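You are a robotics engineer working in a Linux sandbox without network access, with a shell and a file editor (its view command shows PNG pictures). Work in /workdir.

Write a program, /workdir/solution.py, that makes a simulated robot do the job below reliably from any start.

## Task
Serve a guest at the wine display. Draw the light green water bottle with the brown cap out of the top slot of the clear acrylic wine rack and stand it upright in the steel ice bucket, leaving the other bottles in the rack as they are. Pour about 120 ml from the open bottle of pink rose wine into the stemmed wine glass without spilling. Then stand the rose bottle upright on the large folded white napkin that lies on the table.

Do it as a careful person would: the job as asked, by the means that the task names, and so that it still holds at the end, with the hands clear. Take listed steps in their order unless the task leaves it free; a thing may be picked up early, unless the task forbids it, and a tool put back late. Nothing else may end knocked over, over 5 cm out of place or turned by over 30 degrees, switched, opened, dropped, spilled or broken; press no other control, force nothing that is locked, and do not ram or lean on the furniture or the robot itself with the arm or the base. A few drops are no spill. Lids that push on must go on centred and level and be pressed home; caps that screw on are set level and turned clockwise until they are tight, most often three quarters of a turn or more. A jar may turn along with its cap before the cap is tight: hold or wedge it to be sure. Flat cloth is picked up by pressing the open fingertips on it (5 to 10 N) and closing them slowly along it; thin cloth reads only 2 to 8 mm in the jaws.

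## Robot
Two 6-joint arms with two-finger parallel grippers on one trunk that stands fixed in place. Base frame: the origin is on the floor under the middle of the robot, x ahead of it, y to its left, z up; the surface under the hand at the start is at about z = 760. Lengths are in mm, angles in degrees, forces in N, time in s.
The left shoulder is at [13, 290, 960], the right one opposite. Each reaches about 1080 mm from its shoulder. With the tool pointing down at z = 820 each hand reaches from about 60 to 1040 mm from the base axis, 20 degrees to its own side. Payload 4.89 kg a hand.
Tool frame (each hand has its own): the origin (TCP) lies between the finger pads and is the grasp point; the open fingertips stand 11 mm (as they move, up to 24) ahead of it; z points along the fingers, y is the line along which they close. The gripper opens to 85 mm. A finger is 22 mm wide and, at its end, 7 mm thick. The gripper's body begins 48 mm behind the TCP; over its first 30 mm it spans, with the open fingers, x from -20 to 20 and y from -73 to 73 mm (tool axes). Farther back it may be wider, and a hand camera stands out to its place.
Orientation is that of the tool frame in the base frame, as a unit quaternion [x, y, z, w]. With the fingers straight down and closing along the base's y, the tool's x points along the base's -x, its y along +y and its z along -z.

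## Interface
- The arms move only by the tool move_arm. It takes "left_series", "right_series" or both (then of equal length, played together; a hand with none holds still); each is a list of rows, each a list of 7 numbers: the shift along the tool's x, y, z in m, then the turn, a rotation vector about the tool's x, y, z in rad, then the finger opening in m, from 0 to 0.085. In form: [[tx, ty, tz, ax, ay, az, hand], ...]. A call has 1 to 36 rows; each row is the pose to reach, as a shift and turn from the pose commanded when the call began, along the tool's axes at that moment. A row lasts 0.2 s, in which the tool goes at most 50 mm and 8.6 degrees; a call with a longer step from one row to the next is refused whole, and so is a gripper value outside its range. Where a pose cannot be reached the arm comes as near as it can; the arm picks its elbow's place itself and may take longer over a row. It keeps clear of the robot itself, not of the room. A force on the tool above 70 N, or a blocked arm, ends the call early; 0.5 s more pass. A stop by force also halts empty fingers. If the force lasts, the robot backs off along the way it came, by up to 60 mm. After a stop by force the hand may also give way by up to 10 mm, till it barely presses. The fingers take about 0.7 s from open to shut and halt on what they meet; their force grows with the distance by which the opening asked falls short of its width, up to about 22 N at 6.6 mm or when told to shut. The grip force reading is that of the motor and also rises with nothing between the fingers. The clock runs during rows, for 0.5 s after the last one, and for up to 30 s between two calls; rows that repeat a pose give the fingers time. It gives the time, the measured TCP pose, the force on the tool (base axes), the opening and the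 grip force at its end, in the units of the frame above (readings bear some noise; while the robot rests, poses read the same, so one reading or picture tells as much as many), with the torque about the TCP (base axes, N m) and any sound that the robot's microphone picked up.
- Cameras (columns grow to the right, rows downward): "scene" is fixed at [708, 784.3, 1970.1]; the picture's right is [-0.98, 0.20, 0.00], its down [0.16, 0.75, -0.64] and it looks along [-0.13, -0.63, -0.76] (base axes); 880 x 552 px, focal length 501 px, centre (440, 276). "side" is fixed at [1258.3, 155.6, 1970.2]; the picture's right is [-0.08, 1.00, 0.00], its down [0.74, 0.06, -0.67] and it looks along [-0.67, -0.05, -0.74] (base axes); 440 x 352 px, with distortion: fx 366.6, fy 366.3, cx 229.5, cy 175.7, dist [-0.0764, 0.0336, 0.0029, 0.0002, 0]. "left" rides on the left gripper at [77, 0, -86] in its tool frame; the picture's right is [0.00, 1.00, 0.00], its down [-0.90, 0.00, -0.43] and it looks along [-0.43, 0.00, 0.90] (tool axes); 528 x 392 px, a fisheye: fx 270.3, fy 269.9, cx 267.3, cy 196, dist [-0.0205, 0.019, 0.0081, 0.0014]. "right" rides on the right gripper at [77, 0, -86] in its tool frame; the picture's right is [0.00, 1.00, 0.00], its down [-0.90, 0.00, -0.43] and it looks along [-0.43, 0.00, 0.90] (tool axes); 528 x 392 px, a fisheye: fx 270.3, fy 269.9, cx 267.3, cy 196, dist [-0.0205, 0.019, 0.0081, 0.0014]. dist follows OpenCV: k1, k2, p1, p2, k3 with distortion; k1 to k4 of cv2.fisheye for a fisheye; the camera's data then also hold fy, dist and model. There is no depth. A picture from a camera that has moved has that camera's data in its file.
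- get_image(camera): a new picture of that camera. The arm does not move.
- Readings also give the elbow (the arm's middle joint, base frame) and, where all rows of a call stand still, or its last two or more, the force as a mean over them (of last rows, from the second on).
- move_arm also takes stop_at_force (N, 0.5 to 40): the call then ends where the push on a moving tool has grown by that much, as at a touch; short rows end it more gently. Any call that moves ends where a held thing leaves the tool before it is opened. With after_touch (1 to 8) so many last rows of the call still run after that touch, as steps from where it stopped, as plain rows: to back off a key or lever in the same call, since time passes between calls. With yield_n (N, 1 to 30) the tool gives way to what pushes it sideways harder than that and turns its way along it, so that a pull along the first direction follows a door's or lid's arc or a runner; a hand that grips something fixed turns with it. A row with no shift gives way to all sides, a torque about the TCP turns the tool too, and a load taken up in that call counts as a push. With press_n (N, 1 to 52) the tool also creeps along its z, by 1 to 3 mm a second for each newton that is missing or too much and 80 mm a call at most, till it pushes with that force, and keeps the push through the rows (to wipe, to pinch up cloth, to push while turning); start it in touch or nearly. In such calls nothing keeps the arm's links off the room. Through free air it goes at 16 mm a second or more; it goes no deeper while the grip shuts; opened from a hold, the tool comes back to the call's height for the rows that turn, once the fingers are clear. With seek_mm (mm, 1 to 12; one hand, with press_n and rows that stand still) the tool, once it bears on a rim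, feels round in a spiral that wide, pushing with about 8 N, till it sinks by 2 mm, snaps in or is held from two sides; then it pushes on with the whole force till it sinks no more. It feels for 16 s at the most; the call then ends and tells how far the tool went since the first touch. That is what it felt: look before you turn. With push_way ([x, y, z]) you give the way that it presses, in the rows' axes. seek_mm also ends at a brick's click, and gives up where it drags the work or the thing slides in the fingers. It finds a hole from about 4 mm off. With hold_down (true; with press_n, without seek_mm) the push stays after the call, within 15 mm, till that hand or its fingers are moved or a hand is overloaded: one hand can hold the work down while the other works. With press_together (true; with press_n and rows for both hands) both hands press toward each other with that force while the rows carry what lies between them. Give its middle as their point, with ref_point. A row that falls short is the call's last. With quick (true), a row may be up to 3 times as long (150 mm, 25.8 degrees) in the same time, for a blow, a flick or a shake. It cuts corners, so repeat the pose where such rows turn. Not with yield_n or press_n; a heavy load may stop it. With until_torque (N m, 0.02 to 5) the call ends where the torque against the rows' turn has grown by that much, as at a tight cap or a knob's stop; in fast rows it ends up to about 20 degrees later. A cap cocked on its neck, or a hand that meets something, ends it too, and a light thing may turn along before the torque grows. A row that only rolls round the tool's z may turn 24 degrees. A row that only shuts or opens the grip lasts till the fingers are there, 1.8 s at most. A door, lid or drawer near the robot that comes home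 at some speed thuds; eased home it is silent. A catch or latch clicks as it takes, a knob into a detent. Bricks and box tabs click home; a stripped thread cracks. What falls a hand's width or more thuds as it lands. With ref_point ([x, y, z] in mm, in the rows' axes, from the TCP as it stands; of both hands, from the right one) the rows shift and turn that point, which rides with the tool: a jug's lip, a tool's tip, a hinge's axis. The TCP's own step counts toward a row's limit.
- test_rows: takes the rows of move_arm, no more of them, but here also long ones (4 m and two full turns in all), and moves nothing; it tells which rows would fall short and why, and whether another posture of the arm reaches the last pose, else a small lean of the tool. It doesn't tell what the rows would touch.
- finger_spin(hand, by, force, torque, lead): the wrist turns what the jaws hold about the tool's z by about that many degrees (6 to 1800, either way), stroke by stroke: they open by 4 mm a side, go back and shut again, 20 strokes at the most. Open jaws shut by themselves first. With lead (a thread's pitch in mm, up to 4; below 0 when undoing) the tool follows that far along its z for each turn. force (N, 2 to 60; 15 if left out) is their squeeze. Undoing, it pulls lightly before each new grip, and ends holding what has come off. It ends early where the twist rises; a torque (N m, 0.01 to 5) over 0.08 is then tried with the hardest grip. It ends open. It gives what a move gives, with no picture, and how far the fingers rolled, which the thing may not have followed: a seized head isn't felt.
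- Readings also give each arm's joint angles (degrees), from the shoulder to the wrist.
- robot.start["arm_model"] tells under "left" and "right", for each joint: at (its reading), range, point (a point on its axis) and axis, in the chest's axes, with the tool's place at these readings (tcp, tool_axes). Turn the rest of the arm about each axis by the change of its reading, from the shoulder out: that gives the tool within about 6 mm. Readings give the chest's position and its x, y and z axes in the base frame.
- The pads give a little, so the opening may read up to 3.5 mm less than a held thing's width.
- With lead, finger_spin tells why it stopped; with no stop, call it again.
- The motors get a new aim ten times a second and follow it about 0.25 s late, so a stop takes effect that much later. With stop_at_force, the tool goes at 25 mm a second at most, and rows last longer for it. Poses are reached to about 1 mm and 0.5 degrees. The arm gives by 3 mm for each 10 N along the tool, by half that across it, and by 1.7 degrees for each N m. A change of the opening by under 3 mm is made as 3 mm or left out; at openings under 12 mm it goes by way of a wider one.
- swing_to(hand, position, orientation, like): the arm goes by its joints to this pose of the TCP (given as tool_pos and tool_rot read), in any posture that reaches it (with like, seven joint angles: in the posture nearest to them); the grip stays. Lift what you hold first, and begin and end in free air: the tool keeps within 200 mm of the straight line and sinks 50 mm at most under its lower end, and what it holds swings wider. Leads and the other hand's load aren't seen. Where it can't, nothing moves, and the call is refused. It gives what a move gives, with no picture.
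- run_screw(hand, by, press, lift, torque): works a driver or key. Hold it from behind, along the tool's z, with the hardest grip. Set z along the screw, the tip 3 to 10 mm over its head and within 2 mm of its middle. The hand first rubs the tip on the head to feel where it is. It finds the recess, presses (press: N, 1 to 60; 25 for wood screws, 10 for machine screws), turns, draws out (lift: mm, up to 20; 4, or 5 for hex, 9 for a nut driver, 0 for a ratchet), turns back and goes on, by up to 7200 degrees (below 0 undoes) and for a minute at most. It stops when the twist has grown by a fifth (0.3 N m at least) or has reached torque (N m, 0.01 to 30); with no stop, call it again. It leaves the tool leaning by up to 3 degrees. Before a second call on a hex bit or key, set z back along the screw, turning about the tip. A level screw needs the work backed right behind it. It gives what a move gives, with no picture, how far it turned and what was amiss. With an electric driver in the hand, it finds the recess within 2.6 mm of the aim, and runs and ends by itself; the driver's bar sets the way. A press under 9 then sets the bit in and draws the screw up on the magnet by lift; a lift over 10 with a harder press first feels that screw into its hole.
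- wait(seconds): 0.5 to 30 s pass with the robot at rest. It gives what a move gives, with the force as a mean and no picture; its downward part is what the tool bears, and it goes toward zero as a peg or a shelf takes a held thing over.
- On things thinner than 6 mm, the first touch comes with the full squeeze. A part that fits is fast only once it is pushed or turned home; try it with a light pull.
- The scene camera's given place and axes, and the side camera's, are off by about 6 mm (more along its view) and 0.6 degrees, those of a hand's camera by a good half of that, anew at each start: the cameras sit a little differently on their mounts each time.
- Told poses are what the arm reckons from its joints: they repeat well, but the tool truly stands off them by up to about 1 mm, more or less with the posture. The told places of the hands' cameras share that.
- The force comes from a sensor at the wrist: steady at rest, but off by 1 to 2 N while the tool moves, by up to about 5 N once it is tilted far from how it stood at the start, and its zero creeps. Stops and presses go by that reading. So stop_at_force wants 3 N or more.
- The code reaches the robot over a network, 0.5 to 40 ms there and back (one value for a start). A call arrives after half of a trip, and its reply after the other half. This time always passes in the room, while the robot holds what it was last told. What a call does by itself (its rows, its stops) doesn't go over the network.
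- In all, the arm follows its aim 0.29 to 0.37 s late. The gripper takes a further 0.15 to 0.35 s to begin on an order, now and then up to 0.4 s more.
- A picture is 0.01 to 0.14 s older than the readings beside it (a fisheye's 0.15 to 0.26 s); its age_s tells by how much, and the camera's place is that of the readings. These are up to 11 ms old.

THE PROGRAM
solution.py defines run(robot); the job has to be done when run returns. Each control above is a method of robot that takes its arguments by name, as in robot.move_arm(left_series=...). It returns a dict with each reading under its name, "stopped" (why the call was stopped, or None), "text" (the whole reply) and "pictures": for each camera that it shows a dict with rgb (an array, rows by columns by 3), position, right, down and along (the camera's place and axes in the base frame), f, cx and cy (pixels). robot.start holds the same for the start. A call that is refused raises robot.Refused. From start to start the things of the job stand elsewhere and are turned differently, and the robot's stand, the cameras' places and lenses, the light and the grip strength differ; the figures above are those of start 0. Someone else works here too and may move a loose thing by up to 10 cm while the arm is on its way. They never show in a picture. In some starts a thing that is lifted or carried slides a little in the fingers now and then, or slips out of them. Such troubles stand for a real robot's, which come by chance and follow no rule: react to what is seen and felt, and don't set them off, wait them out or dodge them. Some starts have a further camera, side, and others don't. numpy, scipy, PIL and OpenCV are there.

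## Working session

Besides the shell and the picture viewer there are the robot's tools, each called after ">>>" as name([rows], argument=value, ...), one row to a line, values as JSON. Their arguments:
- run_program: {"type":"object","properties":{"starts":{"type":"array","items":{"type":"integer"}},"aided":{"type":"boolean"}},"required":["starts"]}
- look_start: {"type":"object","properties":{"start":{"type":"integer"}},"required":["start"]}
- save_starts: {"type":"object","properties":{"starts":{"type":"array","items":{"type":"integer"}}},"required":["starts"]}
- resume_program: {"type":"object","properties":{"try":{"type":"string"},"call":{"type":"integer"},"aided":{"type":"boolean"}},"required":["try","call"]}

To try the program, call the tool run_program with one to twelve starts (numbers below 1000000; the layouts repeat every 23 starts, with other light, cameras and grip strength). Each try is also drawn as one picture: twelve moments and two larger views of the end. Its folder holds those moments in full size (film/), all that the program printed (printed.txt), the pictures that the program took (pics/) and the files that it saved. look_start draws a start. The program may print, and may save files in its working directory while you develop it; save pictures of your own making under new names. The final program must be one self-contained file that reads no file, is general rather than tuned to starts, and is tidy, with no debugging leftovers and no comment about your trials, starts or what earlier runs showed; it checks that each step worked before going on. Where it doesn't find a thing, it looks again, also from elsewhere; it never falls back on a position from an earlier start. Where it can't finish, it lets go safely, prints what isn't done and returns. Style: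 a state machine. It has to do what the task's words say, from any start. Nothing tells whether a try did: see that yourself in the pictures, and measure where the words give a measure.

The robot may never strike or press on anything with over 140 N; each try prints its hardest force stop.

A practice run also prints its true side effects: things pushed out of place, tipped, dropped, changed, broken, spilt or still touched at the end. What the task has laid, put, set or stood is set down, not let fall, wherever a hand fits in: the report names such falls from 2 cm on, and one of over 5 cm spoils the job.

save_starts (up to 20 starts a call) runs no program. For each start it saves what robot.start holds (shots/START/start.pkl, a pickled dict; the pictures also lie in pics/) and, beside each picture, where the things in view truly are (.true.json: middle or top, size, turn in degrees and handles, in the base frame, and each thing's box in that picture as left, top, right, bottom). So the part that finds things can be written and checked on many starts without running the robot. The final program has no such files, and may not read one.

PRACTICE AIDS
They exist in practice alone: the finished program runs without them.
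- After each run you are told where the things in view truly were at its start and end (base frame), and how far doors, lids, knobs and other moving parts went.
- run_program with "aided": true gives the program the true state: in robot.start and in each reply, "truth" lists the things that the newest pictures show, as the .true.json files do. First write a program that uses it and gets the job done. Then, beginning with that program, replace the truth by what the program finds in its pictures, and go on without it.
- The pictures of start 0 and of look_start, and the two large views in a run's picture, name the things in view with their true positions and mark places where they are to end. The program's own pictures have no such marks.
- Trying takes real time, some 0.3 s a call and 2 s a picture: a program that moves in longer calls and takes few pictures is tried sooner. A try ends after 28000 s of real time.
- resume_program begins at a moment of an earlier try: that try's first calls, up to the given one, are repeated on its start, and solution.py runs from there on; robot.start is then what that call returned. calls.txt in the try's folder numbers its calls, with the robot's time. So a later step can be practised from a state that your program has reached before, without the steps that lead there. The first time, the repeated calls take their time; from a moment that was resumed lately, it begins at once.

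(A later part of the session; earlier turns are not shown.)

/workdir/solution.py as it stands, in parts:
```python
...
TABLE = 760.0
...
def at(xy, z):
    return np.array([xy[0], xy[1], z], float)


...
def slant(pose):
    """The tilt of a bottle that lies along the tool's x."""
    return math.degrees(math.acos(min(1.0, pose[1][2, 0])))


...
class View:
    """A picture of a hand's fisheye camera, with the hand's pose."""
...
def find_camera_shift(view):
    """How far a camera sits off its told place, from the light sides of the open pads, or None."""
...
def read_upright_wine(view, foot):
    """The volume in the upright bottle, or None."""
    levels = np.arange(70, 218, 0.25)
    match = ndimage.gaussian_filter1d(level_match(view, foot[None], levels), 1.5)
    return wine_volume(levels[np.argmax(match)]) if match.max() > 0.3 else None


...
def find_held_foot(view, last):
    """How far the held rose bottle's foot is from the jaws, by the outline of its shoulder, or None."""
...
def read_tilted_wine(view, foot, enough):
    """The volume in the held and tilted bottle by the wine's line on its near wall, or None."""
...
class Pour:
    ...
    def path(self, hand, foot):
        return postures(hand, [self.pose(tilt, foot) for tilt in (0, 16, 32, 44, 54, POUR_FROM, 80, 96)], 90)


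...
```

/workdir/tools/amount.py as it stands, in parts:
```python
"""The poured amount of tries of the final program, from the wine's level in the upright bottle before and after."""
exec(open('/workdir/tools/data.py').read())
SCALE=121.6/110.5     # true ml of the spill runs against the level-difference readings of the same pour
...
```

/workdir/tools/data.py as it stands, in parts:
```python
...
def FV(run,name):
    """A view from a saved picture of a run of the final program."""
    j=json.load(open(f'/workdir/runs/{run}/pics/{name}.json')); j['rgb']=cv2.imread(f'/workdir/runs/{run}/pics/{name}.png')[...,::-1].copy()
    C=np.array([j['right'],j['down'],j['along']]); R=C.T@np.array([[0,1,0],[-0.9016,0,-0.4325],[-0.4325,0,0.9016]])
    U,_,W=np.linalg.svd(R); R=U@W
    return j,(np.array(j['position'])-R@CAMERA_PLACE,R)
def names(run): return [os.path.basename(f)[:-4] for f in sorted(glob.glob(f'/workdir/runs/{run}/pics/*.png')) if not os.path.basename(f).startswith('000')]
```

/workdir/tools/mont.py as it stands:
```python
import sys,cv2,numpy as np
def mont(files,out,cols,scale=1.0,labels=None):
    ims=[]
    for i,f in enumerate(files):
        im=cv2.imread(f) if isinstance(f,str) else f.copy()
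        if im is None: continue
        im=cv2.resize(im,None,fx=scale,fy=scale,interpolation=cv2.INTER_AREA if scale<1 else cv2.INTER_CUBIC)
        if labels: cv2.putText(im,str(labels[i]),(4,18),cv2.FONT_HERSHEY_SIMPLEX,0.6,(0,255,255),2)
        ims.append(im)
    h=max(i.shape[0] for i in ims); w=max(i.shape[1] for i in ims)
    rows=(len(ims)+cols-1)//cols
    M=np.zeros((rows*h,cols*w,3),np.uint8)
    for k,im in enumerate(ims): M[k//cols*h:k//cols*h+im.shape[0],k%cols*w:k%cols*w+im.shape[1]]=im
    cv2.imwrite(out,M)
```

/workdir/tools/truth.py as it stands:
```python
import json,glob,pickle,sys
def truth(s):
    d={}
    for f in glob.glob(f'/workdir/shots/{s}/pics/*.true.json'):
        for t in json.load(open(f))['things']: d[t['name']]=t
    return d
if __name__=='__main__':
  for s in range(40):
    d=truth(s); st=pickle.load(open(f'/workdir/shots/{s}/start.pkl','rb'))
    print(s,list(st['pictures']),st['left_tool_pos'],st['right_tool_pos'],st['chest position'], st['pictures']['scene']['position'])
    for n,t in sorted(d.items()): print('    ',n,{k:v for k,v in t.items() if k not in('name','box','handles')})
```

```bash
cd /workdir && sed -n 1,520p solution.py
```

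```text
"""Serve a guest at the wine display.

The water bottle is too heavy to be held level by its neck, so the left hand draws it only
as far as its heel still rests in the rack. The right hand takes it by the body and turns it
upright; the left hand takes it back from above and stands it in the ice bucket.

One hand then takes the rose bottle by its body. Its camera reads how much wine there is, the
bottle is held tilted till one portion has run out, and the wine is read again. The same hand
stands the bottle on the napkin. The other hand's camera watches the glass and the napkin.

Lengths are in mm, angles in degrees, forces in N and volumes in ml.
"""
import collections
import itertools
import math

import cv2
import numpy as np
from scipy import ndimage, optimize
from scipy.spatial.transform import Rotation

HANDS = ("left", "right")
AHEAD, LEFT, UP = np.eye(3)
TABLE = 760.0
PORTION = 120.0

# Sizes of the things of the job; heights count from each thing's foot.
WATER_LENGTH, CAP_LENGTH, CAP_RADIUS = 283.0, 21.0, 15.2
RACK_SLOT = TABLE + 442.0   # the height of a bottle's axis in the top slot
BUCKET_HEIGHT, BUCKET_RADIUS, BUCKET_FLOOR = 190.0, 86.0, 4.0
ROSE_HEIGHT, ROSE_RADIUS, ROSE_BORE, ROSE_NECK, ROSE_MOUTH = 296.0, 38.0, 33.5, 14.0, 10.5
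ROSE_SHOULDER = 184.7                       # the middle of its ball-shaped shoulder
WINE_RADIUS, WINE_OUTLINE = 35.3, 37.4      # as the wine looks through the wall, from in front and at the sides
GLASS_HEIGHT, GLASS_RIM, GLASS_RADIUS = 205.0, 31.3, 41.0
TUMBLER_HEIGHT, TUMBLER_RIM = 92.0, 39.0
NAPKIN_SIDE, NAPKIN_HEIGHT = 162.0, 7.0

CAP_GRIP, NECK_GRIP, BODY_GRIP = 14.0, 35.0, 180.0     # where the water bottle is held, from the cap's top
DRAWN = 155.0               # drawn this far, its heel still rests in the rack
ROSE_GRIP = 125.0           # the rose bottle is held this far above its foot
CARRY_HEIGHT = 1225.0       # the held rose bottle clears everything on the table


class Trouble(Exception):
    """A step did not work."""


# ---------------------------------------------------------------- geometry

def unit(v):
    v = np.asarray(v, float)
    return v / np.linalg.norm(v)


def heading(angle):
    return np.array([math.cos(math.radians(angle)), math.sin(math.radians(angle)), 0.0])


def turn(axis, angle):
    return Rotation.from_rotvec(unit(axis) * math.radians(angle)).as_matrix()


def frame(z, x):
    """Tool axes with the fingers along z and the camera toward x."""
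    z = unit(z)
    x = unit(x - z * np.dot(x, z))
    return np.column_stack([x, np.cross(z, x), z])


def at(xy, z):
    return np.array([xy[0], xy[1], z], float)


def grid(*axes):
    return np.stack(np.meshgrid(*axes, indexing="ij"), -1)


def apart(a, b):
    return math.hypot(a[0] - b[0], a[1] - b[1])


def slant(pose):
    """The tilt of a bottle that lies along the tool's x."""
    return math.degrees(math.acos(min(1.0, pose[1][2, 0])))


def between(start, end, count):
    """Poses at even steps after start, up to and including end."""
    spin = Rotation.from_matrix(end[1] @ start[1].T).as_rotvec()
    return [(start[0] + (end[0] - start[0]) * t, Rotation.from_rotvec(spin * t).as_matrix() @ start[1])
            for t in np.arange(1, count + 1) / count]


DOWN = frame(-UP, -AHEAD)           # fingers down, camera toward the robot
FACING = frame(AHEAD + UP / 6, UP)  # fingers toward the rack and a little up, camera on top
SLANTED = turn(AHEAD, 55) @ DOWN    # fingers from the upper right across a bottle in the rack


# ---------------------------------------------------------------- the arms
# The left arm is the mirror image of the right one. Joint vectors leave out the fixed third joint.

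ARM_BASE = np.array([60.0, -420.0, 960.0])
UPPER_ARM, FOREARM, SIDEWAYS, WRIST, TOOL = 425.0, 392.0, 134.0, 100.0, 242.0
JOINT_LOW = np.array([-170.0, -95.0, 2.0, -66.0, -170.0, -175.0])
JOINT_HIGH = np.array([170.0, 112.0, 164.0, 273.0, 170.0, 175.0])
MIRROR = {"right": np.ones(3), "left": np.array([1.0, -1.0, 1.0])}
CAMERA_PLACE = np.array([77.0, 0.0, -86.0])

# Balls that cover the gripper (x, y, z in the tool frame, radius) and the bottles (place along the axis, radius).
GRIPPER_BALLS = np.array([[0, 0, -150, 45], [0, 0, -110, 44], [0, 0, -78, 36], [-35, 0, -105, 30],
                          [77, 0, -86, 25], [55, 0, -120, 20], [0, 53, -50, 23], [0, -53, -50, 23],
                          [0, 47, -3, 16], [0, -47, -3, 16]], float)
NO_BALLS = np.zeros((0, 4))
WATER_SHAPE = [(12, 18), (40, 18), (75, 22), (120, 35), (165, 41), (210, 42), (250, 46)]
ROSE_SHAPE = [(30, 44), (65, 41), (100, 41), (135, 41), (170, 40), (195, 36), (235, 15), (260, 15), (286, 15)]

# The ways of holding a bottle: its name, its width in the jaws, how far its foot is and the balls that cover it.
Hold = collections.namedtuple("Hold", "name width foot balls")
BY_CAP = Hold("water", 32.0, WATER_LENGTH - CAP_GRIP,
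              np.array([[*FACING[0] * (s - CAP_GRIP), r] for s, r in WATER_SHAPE]))
BY_BODY = Hold("water", 77.0, WATER_LENGTH - BODY_GRIP, np.array([[BODY_GRIP - s, 0, 0, r] for s, r in WATER_SHAPE]))
BY_NECK = Hold("water", 34.0, WATER_LENGTH - NECK_GRIP, np.array([[0, 0, s - NECK_GRIP, r] for s, r in WATER_SHAPE]))
ROSE_HOLD = Hold("rose", 76.0, ROSE_GRIP, np.array([[s - ROSE_GRIP, 0, 0, r] for s, r in ROSE_SHAPE]))


def rose_balls(foot):
    return ROSE_HOLD.balls - (foot - ROSE_GRIP, 0, 0, 0)


def skeleton(joints):
    """Axes and joint places of the right arm for rows of joint angles."""
    pan, lift, elbow, pitch, yaw, roll = np.radians(np.atleast_2d(joints)).T[..., None]
    out = np.cos(pan) * AHEAD + np.sin(pan) * LEFT
    side = np.cos(pan) * LEFT - np.sin(pan) * AHEAD
    bend = ARM_BASE + UPPER_ARM * (np.sin(lift) * out + np.cos(lift) * UP)
    wrist = bend + FOREARM * (np.sin(lift + elbow) * out + np.cos(lift + elbow) * UP)
    slope = lift + elbow - pitch
    link = np.cos(slope) * out - np.sin(slope) * UP
    z = np.cos(yaw) * side - np.sin(yaw) * (np.sin(slope) * out + np.cos(slope) * UP)
    x = -np.cos(roll) * link - np.sin(roll) * np.cross(z, link)
    tcp = wrist + SIDEWAYS * side + WRIST * link + TOOL * z
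    return side, bend, wrist, link, tcp, np.stack([x, np.cross(z, x), z], -1)


def forward(hand, joints):
    *_, tcp, axes = skeleton(joints)
    flip = MIRROR[hand]
    return tcp[0] * flip, axes[0] * np.outer(flip, flip)


def inverse(hand, pose):
    """The postures, at most two, that reach a pose well within the joints' ranges."""
    flip = MIRROR[hand]
    axes = pose[1] * np.outer(flip, flip)
    z = axes[:, 2]
    hub = pose[0] * flip - TOOL * z - ARM_BASE
    span = math.hypot(hub[0], hub[1])
    if span < SIDEWAYS + 20:
        return []
    pan = math.atan2(hub[1], hub[0]) - math.asin(SIDEWAYS / span)
    out = np.array([math.cos(pan), math.sin(pan), 0.0])
    found = []
    for sign in (1, -1):
        yaw = sign * math.acos(min(1.0, max(-1.0, z[1] * out[0] - z[0] * out[1])))
        slope = math.atan2(-sign * (z @ out), -sign * z[2])
        link = math.cos(slope) * out - math.sin(slope) * UP
        far, high = (hub - WRIST * link) @ out, hub[2] - WRIST * link[2]
        cosine = (far ** 2 + high ** 2 - UPPER_ARM ** 2 - FOREARM ** 2) / (2 * UPPER_ARM * FOREARM)
        if abs(cosine) > 0.97:
            continue
        elbow = math.acos(cosine)
        lift = math.atan2(far, high) - math.atan2(FOREARM * math.sin(elbow), UPPER_ARM + FOREARM * cosine)
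        roll = math.atan2(axes[:, 1] @ link, -(axes[:, 0] @ link))
        joints = np.degrees([pan, lift, elbow, lift + elbow - slope, yaw, roll])
        joints[3] = (joints[3] + 76.5) % 360 - 76.5
        if np.all(joints > JOINT_LOW + 3) and np.all(joints < JOINT_HIGH - 3):
            found.append(joints)
    return found


def wrist_slope(joints):
    """0 where the wrist's link points outward (tool down), 90 where it hangs down (tool level)."""
    return joints[1] + joints[2] - joints[3]


def posture(hand, pose, slope):
    """The posture for a pose whose wrist slope is near the given one, or None."""
    near = [q for q in inverse(hand, pose) if abs(wrist_slope(q) - slope) < 89]
    return near[0] if near else None


def postures(hand, poses, slope):
    """The postures along a path, or None if a pose is out of reach."""
    path = [posture(hand, pose, slope) for pose in poses]
    return None if any(joints is None for joints in path) else np.array(path)


SHOULDER_BALLS, FOREARM_BALLS = 7, 7


def arm_balls(hand, joints, load=NO_BALLS):
    """Centres (postures, balls, 3) and radii of balls that cover an arm and its load."""
    side, bend, wrist, link, tcp, axes = skeleton(joints)
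    hub = wrist + SIDEWAYS * side
    parts = [(ARM_BASE + 0 * side, 68)]
    parts += [(ARM_BASE + (bend - ARM_BASE) * t + 138 * side, 80 if t == 0 else 62)
              for t in np.linspace(0, 1, SHOULDER_BALLS - 1)]
    parts += [(bend + (wrist - bend) * t + 7 * side, 62 if t == 0 else 46) for t in np.linspace(0, 1, FOREARM_BALLS)]
    parts += [(wrist + 70 * side, 45), (hub - 15 * link, 46), (hub + 50 * link, 44),
              (hub + WRIST * link - 15 * axes[..., 2], 46), (hub + WRIST * link + 45 * axes[..., 2], 44)]
    held = np.vstack([GRIPPER_BALLS, load * np.append(MIRROR[hand], 1)])
    centres = np.concatenate([np.stack([p for p, _ in parts], 1),
                              tcp[:, None] + np.einsum("nij,kj->nki", axes, held[:, :3])], 1)
    return centres * MIRROR[hand], np.append([r for _, r in parts], held[:, 3])


# ---------------------------------------------------------------- free space

class Space:
    """Obstacles as upright cylinders (x, y, radius, top), boxes and balls."""

    def __init__(self):
        self.cylinders = [(-70, 0, 45, 1500), (60, 420, 78, 1000), (60, -420, 78, 1000)]
        self.boxes = [((-120, -540, 0), (185, 540, 797)), ((185, -2000, 0), (2000, 2000, TABLE + 14))]
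        self.balls = np.array([[-45.0, 0.0, 1545.0, 115.0]])

    def add_balls(self, centres, radii):
        radii = np.broadcast_to(radii, centres.shape[:-1])
        self.balls = np.vstack([self.balls, np.column_stack([centres.reshape(-1, 3), radii.ravel()])])
        return self

    def distance(self, points):
        gaps = [(np.linalg.norm(points[..., None, :] - self.balls[:, :3], axis=-1) - self.balls[:, 3]).min(-1)]
        for x, y, radius, top in self.cylinders:
            aside, above = np.hypot(points[..., 0] - x, points[..., 1] - y) - radius, points[..., 2] - top
            gaps.append(np.hypot(np.maximum(aside, 0), np.maximum(above, 0)) + np.minimum(np.maximum(aside, above), 0))
        for low, high in self.boxes:
            beyond = np.maximum(np.subtract(low, points), points - high)
            gaps.append(np.linalg.norm(np.maximum(beyond, 0), axis=-1) + np.minimum(beyond.max(-1), 0))
        return np.min(gaps, 0)

    def clearance(self, hand, joints, load=NO_BALLS, standing=False):
        """The least gap of an arm, in these postures, to the obstacles and to itself.

        A load that is standing is about to be lifted or set down and is left out.
        """
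        centres, radii = arm_balls(hand, joints, NO_BALLS if standing else load)
        least = (self.distance(centres[:, 3:]) - radii[3:]).min()
        wrist = SHOULDER_BALLS + FOREARM_BALLS
        for near, far in ((slice(0, SHOULDER_BALLS), slice(wrist - 1, None)),
                          (slice(SHOULDER_BALLS, wrist - 2), slice(wrist + 5, None))):
            gaps = np.linalg.norm(centres[:, near, None] - centres[:, None, far], axis=-1)
            least = min(least, (gaps - radii[near, None] - radii[far]).min())
        return float(least)

    def swing_clearance(self, hand, start, end, load=NO_BALLS):
        count = 2 + int(np.abs(end - start).max() / 4)
        return self.clearance(hand, np.linspace(start, end, count), load)


# ---------------------------------------------------------------- pictures

class View:
    """A picture of a hand's fisheye camera, with the hand's pose."""

    def __init__(self, picture, pose, camera_shift):
        self.picture, self.pose = picture, pose
        self.place = np.array(picture["position"]) + pose[1] @ camera_shift
        self.axes = np.array([picture["right"], picture["down"], picture["along"]])
        smooth = cv2.GaussianBlur(picture["rgb"].astype(np.float32), (0, 0), 0.6)
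        red, green, blue = np.moveaxis(np.log(smooth + 12), 2, 0)
        self.light = (red + 2 * green + blue) / 4
        self.red = red - green - np.median(red - green)
        self.blue = blue - green - np.median(blue - green)

    def project(self, points):
        x, y, z = np.moveaxis((points - self.place) @ self.axes.T, -1, 0)
        off = np.hypot(x, y) + 1e-9
        angle = np.arctan2(off, z)
        spread = angle * np.polyval([*self.picture["dist"][::-1], 1], angle ** 2) / off
        return (self.picture["cx"] - 0.5 + self.picture["f"] * x * spread,
                self.picture["cy"] - 0.5 + self.picture["fy"] * y * spread)

    def sample(self, layer, points):
        """A layer's values where the points show; not a number outside the picture."""
        columns, rows = self.project(points)
        return ndimage.map_coordinates(layer, [rows, columns], order=1, cval=np.nan)

    def from_tool(self, points):
        return self.pose[0] + points @ self.pose[1].T

    def hide(self, balls):
        """Blanks the part of the picture that a load in the hand covers."""
        ring = np.array([heading(angle) for angle in range(0, 360, 20)])
        points = self.from_tool(balls[:, None, :3] + (balls[:, None, 3:] + 3) * ring).reshape(-1, 3)
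        cv2.fillConvexPoly(self.light, cv2.convexHull(np.column_stack(self.project(points)).astype(np.int32)), np.nan)
        return self


def climb(merit, start, steps, rounds=4):
    """The place and value of a maximum, by a search on ever finer grids."""
    best = np.array(start, float)
    for _ in range(rounds):
        trials = best + np.array(list(itertools.product(range(-3, 4), repeat=len(best)))) * steps
        values = merit(trials)
        best, steps = trials[np.argmax(values)], np.divide(steps, 3)
    return best, float(values.max())


def contrast(difference, scale):
    """Differences squeezed into -1..1, so that no single strong edge decides a match."""
    return np.nan_to_num(np.tanh(difference / scale))


def find_camera_shift(view):
    """How far a camera sits off its told place, from the light sides of the open pads, or None."""
    along = np.linspace(-24, 0, 13)
    edges = [(11, 44.1, z, 0, 1, 0) for z in along] + [(11, 49.4, z, 0, -1, 0) for z in along[:8]]
    edges += [(11, y, -26.5, 0, 0, 1.5) for y in np.linspace(45.3, 48.2, 5)]
    edges = np.vstack([edges, np.multiply(edges, (1, -1, 1, 1, -1, 1))])

    def merit(shifts):
        places = edges[:, :3] - shifts[:, None]
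        inner, outer = (view.sample(view.light, view.from_tool(places + side * edges[:, 3:])) for side in (0.8, -0.8))
        return contrast(inner - outer, 0.6).mean(1) - 0.0003 * (shifts ** 2).sum(1)

    seeds = grid(np.arange(-10, 11.0), np.arange(-8, 9.0), np.arange(-12, 13.0)).reshape(-1, 3)
    shift, match = climb(merit, seeds[np.argmax(merit(seeds))], (0.4, 0.4, 0.4), 2)
    return shift if match > 0.45 else None


class Map:
    """A level patch of the room, onto which pictures are spread to be searched."""

    def __init__(self, low, high, step):
        self.step = step
        self.places = grid(*(np.arange(a, b + step, step) for a, b in zip(low, high)))

    def spread(self, view, height):
        points = np.dstack([self.places, np.full(self.places.shape[:2], height)])
        return view.sample(view.light, points).astype(np.float32)

    def shifted(self, layer, offset):
        """The layer's values that far from each place."""
        move = np.array([[1, 0, offset[1] / self.step], [0, 1, offset[0] / self.step]])
        return cv2.warpAffine(layer, move, layer.shape[::-1], flags=cv2.INTER_LINEAR | cv2.WARP_INVERSE_MAP,
                              borderValue=np.nan)

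    def glass_ring(self, view, height, radius):
        """How well a thin dark ring shows round each place."""
        light = self.spread(view, height)
        gap = max(2.2, 1.8 * np.linalg.norm(at(self.places.mean((0, 1)), height) - view.place) / view.picture["f"])
        total = 0
        for angle in range(0, 360, 12):
            inner, line, outer = (self.shifted(light, heading(angle) * (radius + d)) for d in (-gap, 0, gap))
            total = total + contrast(np.maximum(np.minimum(inner, outer) - line, -0.02), 0.06)
        return total / 30

    def steel_rim(self, view):
        """How well the edges of the bucket's rolled rim run round each place."""
        slope = np.stack(np.gradient(self.spread(view, TABLE + BUCKET_HEIGHT - 5), self.step), -1)
        total = 0
        for angle in range(0, 360, 10):
            radial, tangent = (np.abs(slope @ heading(angle + a)[:2]) for a in (0, 90))
            edge = (contrast(radial, 0.03) - contrast(tangent, 0.03)).astype(np.float32)
            total = total + sum(np.nan_to_num(self.shifted(edge, heading(angle) * r)) for r in (72, 76, 80, 84))
        return total / (36 * 4) * 2

    def white_square(self, view):
        """How well a square of the napkin's size, lighter than the table, shows round each place."""
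        light, match = self.spread(view, TABLE + NAPKIN_HEIGHT), -1
        for angle in range(0, 90, 4):
            total = 0
            for out in (heading(angle + quarter) for quarter in range(0, 360, 90)):
                edge = contrast(self.shifted(light, -5 * out) - self.shifted(light, 5 * out), 0.12)
                total = total + sum(np.nan_to_num(self.shifted(edge, NAPKIN_SIDE * (out / 2 + t * np.cross(UP, out))))
                                    for t in np.linspace(-0.44, 0.44, 6))
            match = np.maximum(match, total / 24)
        return match


# How a thing is matched: the map's step and margin, the least match that counts, and how far from
# its last place a single view may be trusted to tell it from other things.
Looks = collections.namedtuple("Looks", "matcher step margin enough reach")
LOOKS = {
    "bucket": Looks(Map.steel_rim, 2.5, 90, 0.45, 120),
    "glass": Looks(lambda area, view: area.glass_ring(view, TABLE + GLASS_HEIGHT, GLASS_RIM), 1.5, 40, 0.22, 20),
    "rose": Looks(lambda area, view: area.glass_ring(view, TABLE + ROSE_HEIGHT, 12.2), 1.5, 20, 0.33, 25),
    "tumbler": Looks(lambda area, view: area.glass_ring(view, TABLE + TUMBLER_HEIGHT, TUMBLER_RIM), 1.5, 48, 0.08, 20),
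    "napkin": Looks(Map.white_square, 3.0, 125, 0.6, 120),
}


def find_anywhere(name, views, bucket=None):
    """Where on the table, outside the bucket, two of the views agree on a thing, or None."""
    matcher, step, margin, enough, _ = LOOKS[name]
    area = Map((170 - margin, -680 - margin), (780 + margin, 600 + margin), step)
    slack = -0.002 * (grid(*[np.arange(-4, 5) * step] * 2) ** 2).sum(-1)
    second, first = np.sort([ndimage.grey_dilation(matcher(area, view), structure=slack) for view in views], 0)[-2:]
    match = np.minimum((first + second) / 2, 2 * second)
    if bucket is not None and name != "bucket":
        match[np.linalg.norm(area.places - bucket, axis=-1) < BUCKET_RADIUS] = 0
    best = np.unravel_index(np.argmax(match), match.shape)
    return area.places[best] if match[best] > enough else None


def find_near(name, view, spot, strictness=1.0):
    """Where one view shows a thing near its last place, or None. Strictness scales the least match that counts."""
    matcher, step, margin, enough, reach = LOOKS[name]
    area = Map(spot - reach - margin, spot + reach + margin, step / 2)
    match = np.where(np.linalg.norm(area.places - spot, axis=-1) <= reach, matcher(area, view), -1)
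    best = np.unravel_index(np.argmax(match), match.shape)
    found = match[best] > strictness * enough and apart(area.places[best], spot) < reach - 2
    return area.places[best] if found else None


def cap_match(views, tips, axis=AHEAD):
    """How well the outline of a dark brown cap shows for each of these places of its top."""
    total = 0
    for view in views:
        toward = unit(np.cross(axis, np.cross(view.place - tips.mean(0), axis)))
        spokes = np.array([turn(axis, angle) @ toward for angle in range(5, 360, 10)])
        rim = np.outer(np.where(spokes @ toward > 0, CAP_LENGTH, 2.0), axis)
        inner, outer = (tips[:, None] + rim + spokes * (CAP_RADIUS + d) for d in (-1.5, 1.5))
        total = total + contrast(view.sample(view.light, outer) - view.sample(view.light, inner), 0.4).mean(1)
        total = total + contrast(view.sample(view.red, inner) - view.sample(view.red, outer), 0.15).mean(1)
    return total / len(views)


def spot_cap(view):
    """Roughly where the brown cap of the light green bottle is, seen from in front of the rack, or None."""
    tips = grid(np.arange(580, 860, 8.0), np.arange(-330, 200, 3.0), [RACK_SLOT]).reshape(-1, 3)
    face = tips[:, None] + [(0, 0, 0), (0, 10, 0), (0, -10, 0), (0, 0, 10), (0, 0, -10)]
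    body = tips[:, None] + [(115, 0, 20), (115, 12, 14), (115, -12, 14)]
    dark = contrast(np.median(view.light) - view.sample(view.light, face), 0.4)
    brown = dark + contrast(view.sample(view.red, face), 0.1)
    green = contrast(-view.sample(view.red + view.blue, body), 0.5)
    match = np.minimum(brown.mean(1) / 2, green.mean(1))
    return fit_cap([view], tips[np.argmax(match)], (8, 2, 0)) if match.max() > 0.5 else None


def fit_cap(views, guess, steps=(4, 2, 2), axis=AHEAD):
    """The middle of the cap's top by its outline in the views, or None."""
    tip, match = climb(lambda tips: cap_match(views, tips, axis), guess, steps, 3)
    return tip if match > 0.5 else None


# ---------------------------------------------------------------- the wine in the rose bottle

STATIONS = np.arange(8.0, ROSE_HEIGHT, 1.0)
ONSET, CLING = 3.0, 0.8     # so far past the brim the wine is sure to run, and stops running
FLOW = 7.0                  # so much runs out in a second for each further degree


def girth(radius, stations):
    """The radius at these heights of a wall that has the given radius below the shoulder."""
    return np.sqrt(np.maximum(radius ** 2 - np.maximum(stations - ROSE_SHOULDER, 0) ** 2, ROSE_MOUTH ** 2))


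def wine_volume(level, tilt=0.0):
    """The volume under a surface that lies so high above the middle of the tilted bottle's foot."""
    sine, cosine = max(1e-3, math.sin(math.radians(tilt))), math.cos(math.radians(tilt))
    bores = girth(ROSE_BORE, STATIONS)
    depth = np.clip((level - STATIONS * cosine) / (bores * sine), -1, 1)
    return float(np.sum(bores ** 2 * (np.arccos(-depth) + depth * np.sqrt(1 - depth ** 2)))) / 1000


def brim_tilt(volume):
    """The tilt at which so much wine reaches the lip."""
    def excess(tilt):
        lip = ROSE_HEIGHT * math.cos(math.radians(tilt)) - ROSE_MOUTH * math.sin(math.radians(tilt))
        return wine_volume(lip, tilt) - volume
    return optimize.brentq(excess, 30, 110)


def drained(volume, start, end, seconds):
    """What is left of a volume when the bottle has turned evenly from one tilt to another in so many seconds."""
    for tilt in np.linspace(start, end, 25):
        volume -= seconds / 25 * FLOW * max(0.0, tilt - brim_tilt(volume) - CLING)
    return volume


def level_match(view, feet, levels):
    """How well the near edge of the wine's surface shows, for upright bottles with these feet and levels."""
    toward = unit((view.place - feet.mean(0)) * (1, 1, 0))
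    arc = np.array([turn(UP, angle) @ toward for angle in range(-44, 45, 4)])
    below, above = (view.sample(view.red, feet[:, None] + z * UP + arc * girth(WINE_RADIUS, z))
                    for z in (levels[:, None, None] - 1, levels[:, None, None] + 1))
    return contrast(below - above, 0.15).mean(1)


def read_upright_wine(view, foot):
    """The volume in the upright bottle, or None."""
    levels = np.arange(70, 218, 0.25)
    match = ndimage.gaussian_filter1d(level_match(view, foot[None], levels), 1.5)
    return wine_volume(levels[np.argmax(match)]) if match.max() > 0.3 else None


def find_rose_foot(view, foot):
    """The rose bottle's foot, by the wine's outline as seen from the side, or None."""
    depths = np.append(np.arange(2, 16, 1.0), np.arange(16, 90, 6.0))

    def outline(trials):
        feet, heights = foot + trials * (1, 1, 0), trials[:, 2:] - depths
        away = (feet - view.place)[:, None] * (1, 1, 0)
        far, radii = np.linalg.norm(away, axis=-1, keepdims=True), girth(WINE_OUTLINE, heights)[..., None]
        middles, total = feet[:, None] + heights[..., None] * UP, 0
        for side in (1, -1):
            out = (side * np.cross(UP, away) * np.sqrt(far ** 2 - radii ** 2) - away * radii) / far ** 2
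            inner, outer = (view.sample(view.red, middles + out * (radii + d)) for d in (-1.5, 1.5))
            total = total + contrast(inner - outer, 0.25).mean(1) / 2
        return total + 0.5 * level_match(view, feet, trials[:, 2]) - 0.0015 * (trials[:, :2] ** 2).sum(1)

    seeds = grid(np.arange(-9, 10, 1.5), np.arange(-9, 10, 1.5), np.arange(100, 216, 1.0)).reshape(-1, 3)
    best, match = climb(outline, seeds[np.argmax(outline(seeds))], (0.6, 0.6, 0.4), 2)
    return foot + best * (1, 1, 0) if match > 0.33 else None


def find_held_foot(view, last):
    """How far the held rose bottle's foot is from the jaws, by the outline of its shoulder, or None."""
```

```bash
cd /workdir && sed -n 519,575p solution.py; echo ...; sed -n 1135,1260p solution.py
```

```text
def find_held_foot(view, last):
    """How far the held rose bottle's foot is from the jaws, by the outline of its shoulder, or None."""
    feet = np.arange(ROSE_GRIP - 7, ROSE_GRIP + 75, 0.5)
    radii, angles = ROSE_RADIUS + np.arange(-2.5, 5, 0.5)[:, None, None], np.radians(np.arange(30, 75, 0.75))
    match = []
    for foot in feet:
        centre = view.from_tool((ROSE_SHOULDER - foot) * AHEAD)
        up, side, sight = frame(view.place - centre, view.pose[1][:, 0]).T
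        lean = radii / np.linalg.norm(view.place - centre)
        spokes = np.array([[np.outer(np.cos(angles), up) + np.outer(way * np.sin(angles), side)] for way in (1, -1)])
        light = view.sample(view.light, centre + radii * (lean * sight + np.sqrt(1 - lean ** 2) * spokes))
        across, along = np.abs(np.gradient(light, axis=(1, 2)))
        edges = contrast(np.maximum(across - 4 * along, 0), 0.008).mean((0, 2))
        match.append(edges[:5].mean() - edges[-5:].mean() / 2)      # edges along the wall, but none outside it
    match = ndimage.gaussian_filter1d(match, 2) - 0.002 * np.abs(feet - last)
    return float(feet[np.argmax(match)]) if match.max() > 0.12 else None


def read_tilted_wine(view, foot, enough):
    """The volume in the held and tilted bottle by the wine's line on its near wall, or None."""
    up = view.pose[1].T @ UP
    tilt = slant(view.pose)
    stations = np.arange(foot + 8, 212, 1.0)
    radii = girth(WINE_RADIUS, stations)
    levels = ROSE_SHOULDER * up[0] + np.arange(-40, 30, 0.1)

    def redness(rise):
        aside = (levels[:, None] + rise - stations * up[0]) / up[1]
        aside[np.abs(aside) > 0.8 * radii] = np.nan
        wall = np.stack([stations - foot + 0 * aside, aside, -np.sqrt(radii ** 2 - aside ** 2)], -1)
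        return view.sample(view.red, view.from_tool(wall))

    match = ndimage.gaussian_filter1d(contrast(redness(-0.8) - redness(0.8), 0.15).sum(1), 3)
    return wine_volume(levels[np.argmax(match)], tilt) if match.max() > enough else None


def agreed(volumes):
    """The mean of the largest group of readings that agree, or None. False lines lie low in the wine."""
    volumes = sorted((volume for volume in volumes if volume), reverse=True)
    group = max(([v for v in volumes if abs(v - volume) < 15] for volume in volumes), key=len, default=[])
    return float(np.mean(group)) if len(group) > 1 else None


def shows_wine(view, glass):
    """Whether a good part of the glass's bowl looks pink; glare may hide the rest."""
    disc = np.array([radius * heading(angle) for radius in (9, 17, 23, 27) for angle in range(0, 360, 10)])
    return np.nanpercentile(view.sample(view.red, at(glass, TABLE + 135) + disc), 85) > 0.06


# ---------------------------------------------------------------- plans

STANDOFF = 62.0             # the open fingertips are clear of the rose bottle this far back
ENOUGH_ROOM = 45.0
LEAST_ROOM = 6.0
POUR_FROM = 64.0            # beyond this tilt the bottle turns about its lip


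...
    def grip_rose(self):
        rig, hand = self.rig, self.hand
        back = side_poses(self.spots["rose"], self.angle)[1][0]
        rig.move(hand, at(back, rig.aim[hand][0][2]))
        if rig.slide(hand, back, step=10, stop_at_force=6):
            raise Trouble("the hand met something on its way down")
        views = [rig.look(hand)]
        foot = find_rose_foot(views[0], at(self.spots["rose"], TABLE))
        if foot is None or apart(foot, self.spots["rose"]) > 7.5:
            raise Trouble("the rose bottle is not in front of the hand")
        self.spots["rose"] = foot[:2]
        _, back, grip, _ = side_poses(foot, self.angle)
        rig.move(hand, back[0])
        if rig.slide(hand, grip[0], step=8, stop_at_force=5):
            raise Trouble("the fingers met the rose bottle")
        views.append(rig.look(hand))
        self.readings = [read_upright_wine(view, foot) for view in views]
        self.take(hand, ROSE_HOLD)
        self.foot = ROSE_GRIP
        return self.lift_rose

    def lift_rose(self):
        """Lifts the bottle gently. If it slips, it is set down again to be taken anew."""
        rig, hand = self.rig, self.hand
        stopped = rig.slide(hand, at(rig.aim[hand][0], CARRY_HEIGHT), step=10)
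        if not stopped:
            self.follow_slide()
        if stopped or self.foot > ROSE_GRIP + 15:
            self.let_down()
            raise Trouble("the rose bottle has slipped in the jaws")
        return self.carry_to_glass if self.done < 2 else self.carry_to_napkin

    def follow_slide(self):
        """Notes how far the rose bottle has slid in the jaws. Returns the picture that shows it."""
        self.check_hold()
        view = self.rig.look(self.hand)
        self.foot = find_held_foot(view, self.foot) or self.foot
        self.rig.load[self.hand] = rose_balls(self.foot)
        return view

    def carry_to_glass(self):
        """Takes the bottle to the glass; the other hand checks that the glass is still there."""
        hand, watcher = self.hand, other(self.hand)
        self.park(watcher)
        glass, shun = self.spots["glass"], []
        while True:
            plan = plan_pour(self.space(hand, ["glass"], PARKED), hand, glass, self.foot, self.angle, shun)
            if plan is None:
                self.set_aside("this hand has no room to pour")
            self.tipping, self.angle = plan[1], plan[1].angle
            self.go(hand, self.tipping.pose(0, self.foot), 90)
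            if self.watch(watcher, at(glass, TABLE + GLASS_HEIGHT), self.tipping.path(hand, self.foot), ["glass"]):
                break
            shun.append(self.tipping)
        if not self.in_place("glass", watcher, 15):
            self.search("glass", watcher)
            raise Trouble("the glass is not where it was")
        self.follow_slide()
        return self.pour

    def tilt(self, end, pace):
        start = slant(self.rig.aim[self.hand])
        tilts = np.linspace(start, end, 2 + int(abs(end - start) / pace))[1:]
        stopped = self.rig.follow(self.hand, [self.tipping.pose(tilt, self.foot) for tilt in tilts])
        if stopped:
            raise Trouble(f"the bottle was stopped while tilting: {stopped}")

    def read_wine(self, tilt, enough=10):
        """Tilts the bottle and reads the volume in it, if the wine's line shows."""
        self.tilt(tilt, 3)
        self.rig.wait(1)
        return read_tilted_wine(self.follow_slide(), self.foot, enough)

    def pour(self):
        """Measures what is in the bottle, lets the portion run out and checks that it has."""
        watcher = other(self.hand)
        self.tipping.glass = self.spots["glass"]
        self.rig.move(self.hand, *self.tipping.pose(0, self.foot))
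        self.readings.append(self.read_wine(WATCHING_TILT))
        if not self.in_place("glass", watcher, 10, 0.7):
            raise Trouble("the glass is not under the lip")
        left = self.read_wine(READING_TILT, 10 if self.full is None else 18)
        if self.full is None:
            self.readings.append(left)
            left = self.full = agreed(self.readings)
            if self.full is None:
                raise Trouble("the wine's level is not clear")
            self.rest = self.full - PORTION
        if left and left > self.rest + 30:
            self.let_run(left)
            left = agreed([self.read_wine(tilt, 18) for tilt in (READING_TILT, POUR_FROM)])
        if left and self.full - left < PORTION - SHORTFALL:
            self.rest -= PORTION - (self.full - left)
            raise Trouble("too little wine has run out")
        self.tilt(WATCHING_TILT, 3)
        self.tilt(0, 3.5)
        return self.check_glass

    def let_run(self, left):
        """Tilts slowly, so that the wine runs gently, and holds till by the measured tilts only the rest is left."""
        rig, brim, goal = self.rig, brim_tilt(left), brim_tilt(self.rest) + CLING + OVERTILT
        self.tilt(brim - 1, 2)
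        self.follow_slide()
        self.tilt(brim - 1, 2)      # takes the lip back over the glass if the bottle has slid
        self.tilt(brim + 2, 0.4)
        for aim in max(goal, brim + ONSET) + np.arange(0, 0.6, 0.02):
            tilt, clock = slant(rig.pose(self.hand)), rig.reading["clock"]
            self.tilt(aim, 0.1)
            left = drained(left, tilt, slant(rig.pose(self.hand)), rig.reading["clock"] - clock)
            if left < self.rest + AFTERFLOW:
                break

    def check_glass(self):
        """The wine has to show in the glass. Where glare hides it, the other hand looks from elsewhere."""
        watcher, glass, taken = other(self.hand), self.spots["glass"], []
        for _ in range(4):
            if taken and not self.watch(watcher, at(glass, TABLE + GLASS_HEIGHT), without=["glass"], taken=taken):
                break
            view = self.rig.look(watcher)
            if shows_wine(view, glass):
                self.done = 2
                return self.carry_to_napkin
            taken.append(view.place)
        raise Trouble("the wine is not to be seen in the glass")

    def carry_to_napkin(self):
```

```bash
cd /workdir && cat > tools/glassview.py <<'EOF'
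"""Crops of the glass after the pour, and of the bottle before and after, for tries of the final program."""
exec(open('/workdir/tools/data.py').read())
rows=[]
for run,pics_ in (('031_start7028',('107_right','146_right','149_right','153_left')),
                  ('030_start7017',('131_right','161_right','165_right','168_left')),
                  ('031_start7031',('105_right','138_right','141_right','145_left')),
                  ('030_start7019',('104_right','140_right','143_right','147_left'))):
    row=[]
    for n in pics_:
        im=cv2.imread(f'/workdir/runs/{run}/pics/{n}.png')
        cv2.putText(im,run[4:]+' '+n,(60,20),0,0.55,(0,255,255),1)
        row.append(im[:,45:485])
    rows.append(np.hstack(row))
cv2.imwrite('/workdir/outliers.png',np.vstack(rows))
EOF
python3 tools/glassview.py; cat runs/031_start7028/calls.txt | sed -n 120,156p | cut -c1-160
```

```text
120 201.9 s move_arm
121 203.4 s wait
122 203.4 s get_image
123 204.6 s move_arm
124 206.2 s wait
125 206.2 s get_image
126 208.0 s move_arm
127 211.7 s move_arm
128 211.7 s get_image
129 213.4 s swing_to
130 215.1 s swing_to
131 217.0 s swing_to
132 218.3 s swing_to
133 219.7 s swing_to
134 221.0 s swing_to
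135 222.3 s swing_to
136 224.3 s swing_to
137 225.9 s swing_to
138 227.5 s swing_to
139 227.6 s get_image
140 228.3 s get_image
141 229.4 s move_arm
142 232.3 s move_arm
143 232.3 s get_image
144 235.5 s move_arm
145 238.7 s move_arm
146 240.1 s move_arm
147 241.8 s move_arm
148 243.6 s move_arm
149 245.9 s move_arm
150 245.9 s get_image
151 247.4 s move_arm
152 247.5 s get_image
153 249.6 s swing_to
154 251.4 s swing_to
155 253.0 s swing_to
156 254.5 s swing_to
```

View /workdir/outliers.png

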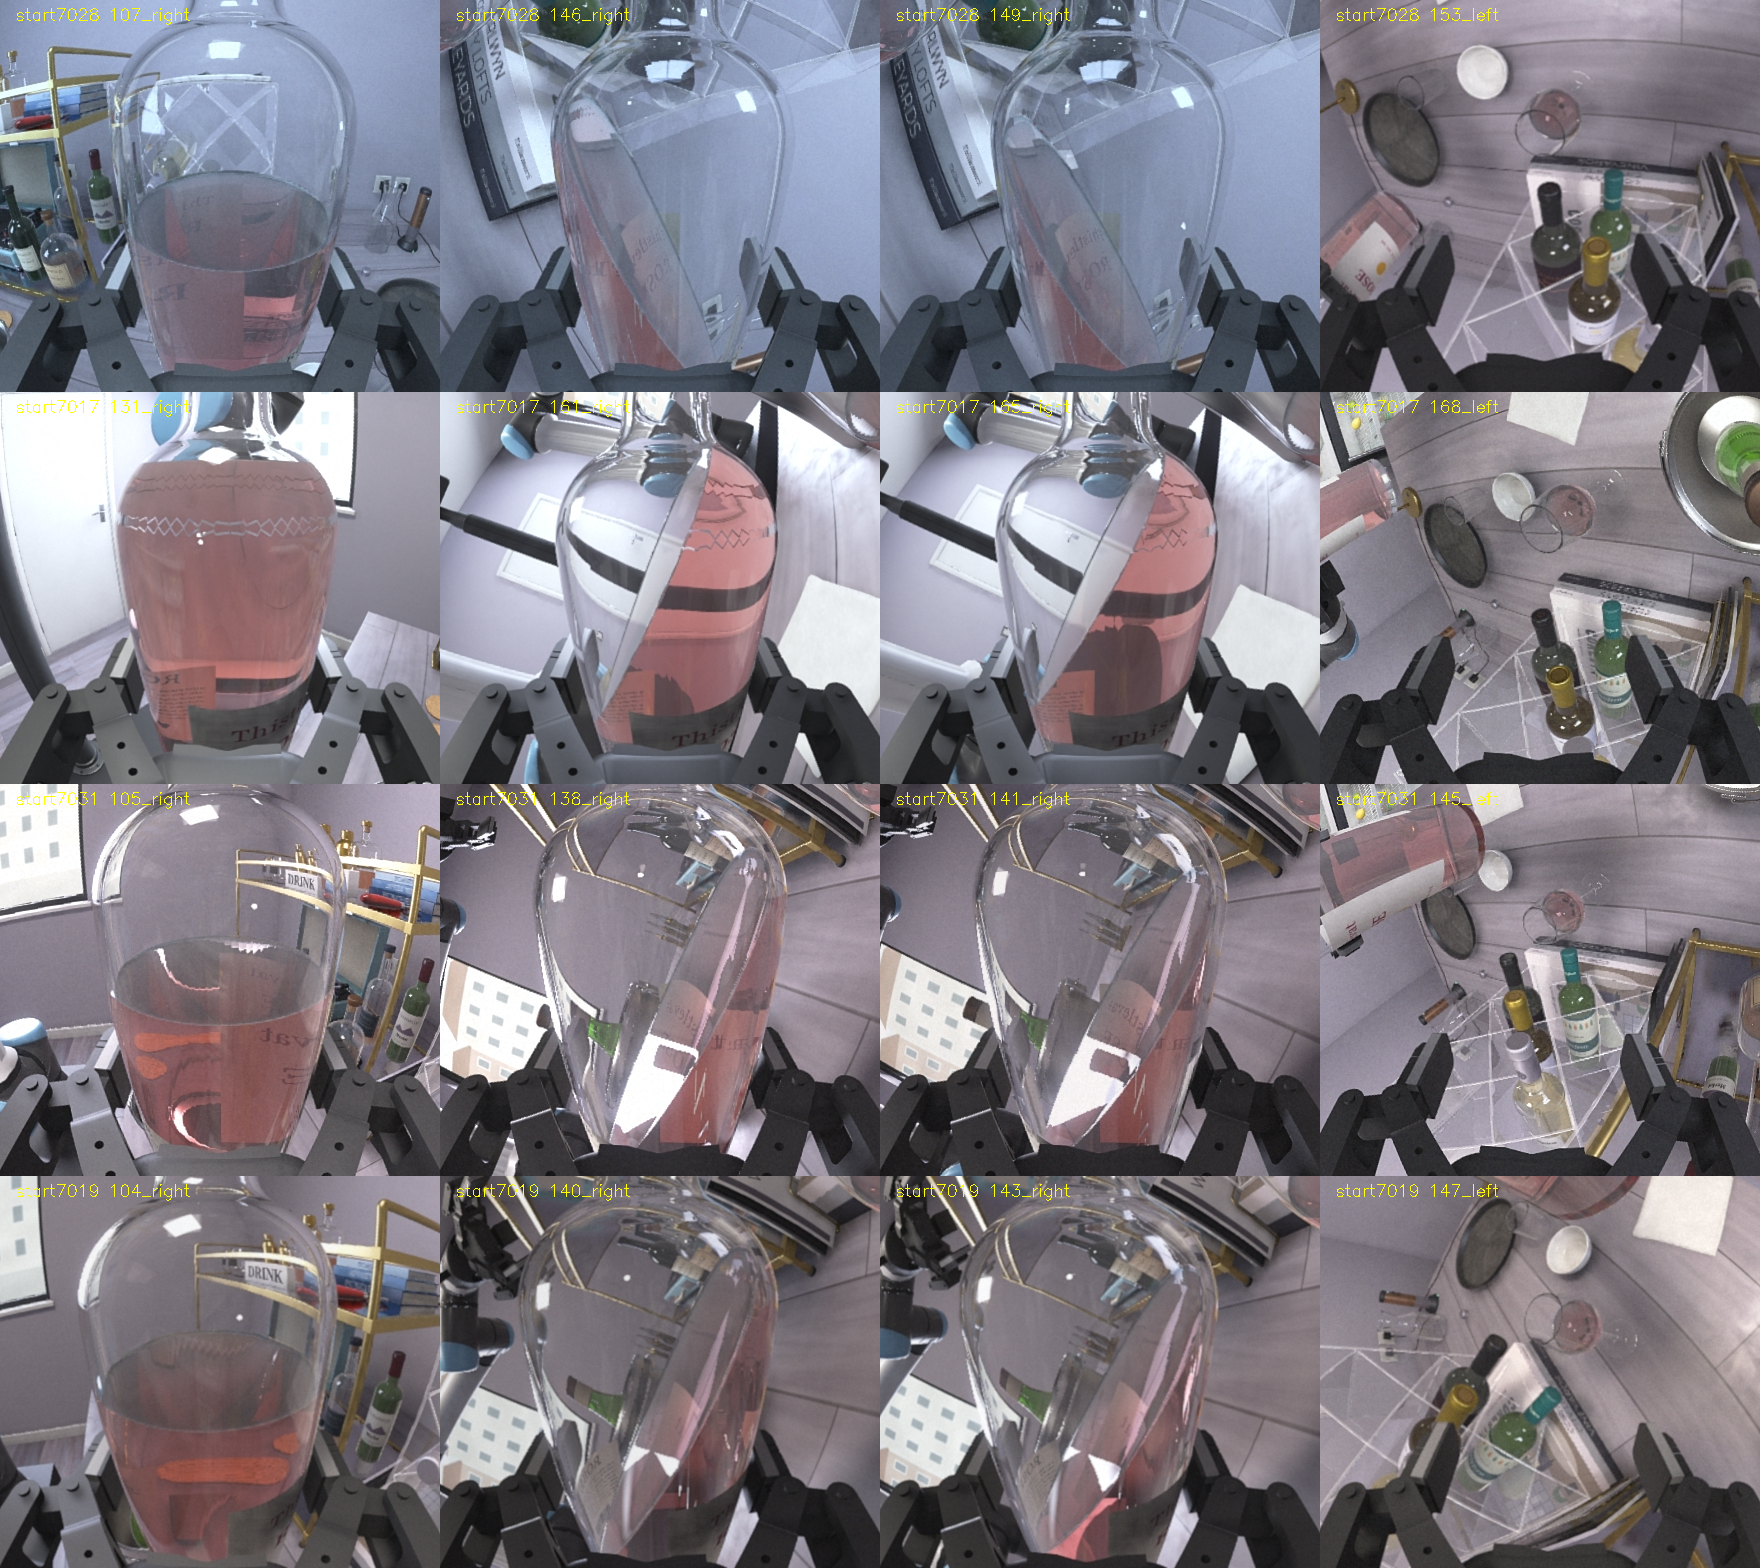

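```bash
cd /workdir && ls runs/031_start7028 && grep -n "^READING_TILT\|^WATCHING_TILT\|^SHORTFALL\|^OVERTILT\|^AFTERFLOW\|OVERTILT *[,=]" solution.py && cat > tools/amount2.py <<'EOF'
"""All wine readings (upright and tilted, before and after the pour) of tries of the final program."""
exec(open('/workdir/tools/data.py').read())
for d in sorted(sum((glob.glob(f'/workdir/runs/{a}_start*') for a in sys.argv[1:]),[])):
    run=os.path.basename(d); N=names(run); F={n:FV(run,n) for n in N}
    tilted=[n for n in N if abs(F[n][1][1][2,2])<0.1 and slant(F[n][1])>30]
    hand=tilted[-1][4:]; H=[n for n in N if n.endswith(hand)]
    tilted=[n for n in tilted if n.endswith(hand)]
    sh=[find_camera_shift(View(*F[n],np.zeros(3))) for n in H if abs(F[n][1][0][2]-1420)<4][0]
    V=lambda n: View(*F[n],sh)
    up=[n for n in H if slant(F[n][1])<4]
    g=[n for n in up if abs(F[n][1][0][2]-885)<4 and n<tilted[0]][-2:]; foot=at(F[g[1]][1][0],TABLE)
    s=run[4:]+' up '+' '.join('%3.0f'%(read_upright_wine(V(n),foot) or 0) for n in g)+' |'
    f=125.0
    for n in [n for n in H if g[1]<n<=tilted[-1]]:
        v=V(n); f=find_held_foot(v,f) or f
        if n in tilted: s+='  %2.0f° f%3.0f %3.0f'%(slant(v.pose),f,read_tilted_wine(v,f,8) or 0)
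    print(s,flush=True)
EOF
timeout 560 python3 tools/amount2.py 030 031
```

```text
calls.txt
film
film.png
pics
printed.txt
solution.py
810:WATCHING_TILT = 50.0        # up to this tilt the bottle's neck does not veil the glass
811:READING_TILT = 68.0         # the wine's line shows best at this tilt
812:SHORTFALL = 45.0            # a reading that falls shorter than this of the portion calls for more
813:OVERTILT = 0.5              # added to the tilt, as the wrist may stick short of its aim
814:AFTERFLOW = 7.5             # the hold ends this much early, as the wine takes time to stop
start7015 up 599 599 |  50° f124 598  68° f124 601  80° f124 603  68° f123 489  64° f124 492
start7016 up 689 691 |  50° f143 691  68° f142 690  74° f142 694  68° f142 576  64° f143 588
start7017 up 624 696 |  50° f129 696  68° f129 693  74° f128 696  68° f128 591  64° f128 591
start7018 up 685 686 |  50° f125 688  68° f125 688  75° f125 688  68° f125 586  64° f124 581
start7019 up 561 557 |  50° f122 554  68° f123 565  81° f124 585  68° f122 439  64° f122 440
start7020 up 580 578 |  50° f124 579  68° f124 581  80° f124 587  68° f124 460  64° f124 461
start7021 up 601 601 |  50° f127 601  68° f127 604  79° f126 611  68° f126 492  64° f127 491
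start7022 up 561 562 |  50° f123 559  68° f122 562  81° f122 578  68° f122 459  64° f122 458
start7023 up 564 564 |  50° f124 568  68° f126 571  81° f126 588  68° f124 455  64° f124 454
start7024 up 557 557 |  50° f124 555  68° f123 557  81° f124 577  68° f123 431  64° f124 431
start7025 up 686 689 |  50° f142 691  68° f141 692  74° f140 695  68° f140 586  64° f140 585
start7026 up 698 699 |  50° f137 700  68° f136 699  73° f136 702  68° f140 595  64° f140 594
start7027 up 642 643 |  50° f124 645  68° f124 646  78° f124 649  68° f124 539  64° f124 540
start7028 up 527 525 |  50° f127 537  68° f132 533  82° f132 567  68° f132 419  64° f132 420
start7029 up 596 596 |  50° f124 594  68° f124 598  80° f124 614  68° f124 485  64° f124 485
start7030 up   0 587 |  50° f126 592  68° f126 596  80° f127 612  68° f126 486  64° f127 487
start7031 up 550 548 |  50° f122 543  68° f122 552  81° f122 571  68° f122 414  64° f122 414
start7032 up 596 592 |  50° f127 606  68° f122 596  80° f122 613  68° f122 472  64° f123 472
start7033 up 504 508 |  50° f124 506  68° f124 506  82° f124 530  68° f124 394  64° f124 392
start7034 up 506 508 |  50° f126 512  68° f126 508  82° f124 510  68° f126 397  64° f126 396
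start7035 up 697 697 |  50° f122 696  68° f122 695  73° f122 697  68° f122 576  64° f122 583
start7037 up 554 532 |  50° f124 557  68° f124 556  81° f124 576  68° f124 445  64° f124 444
```

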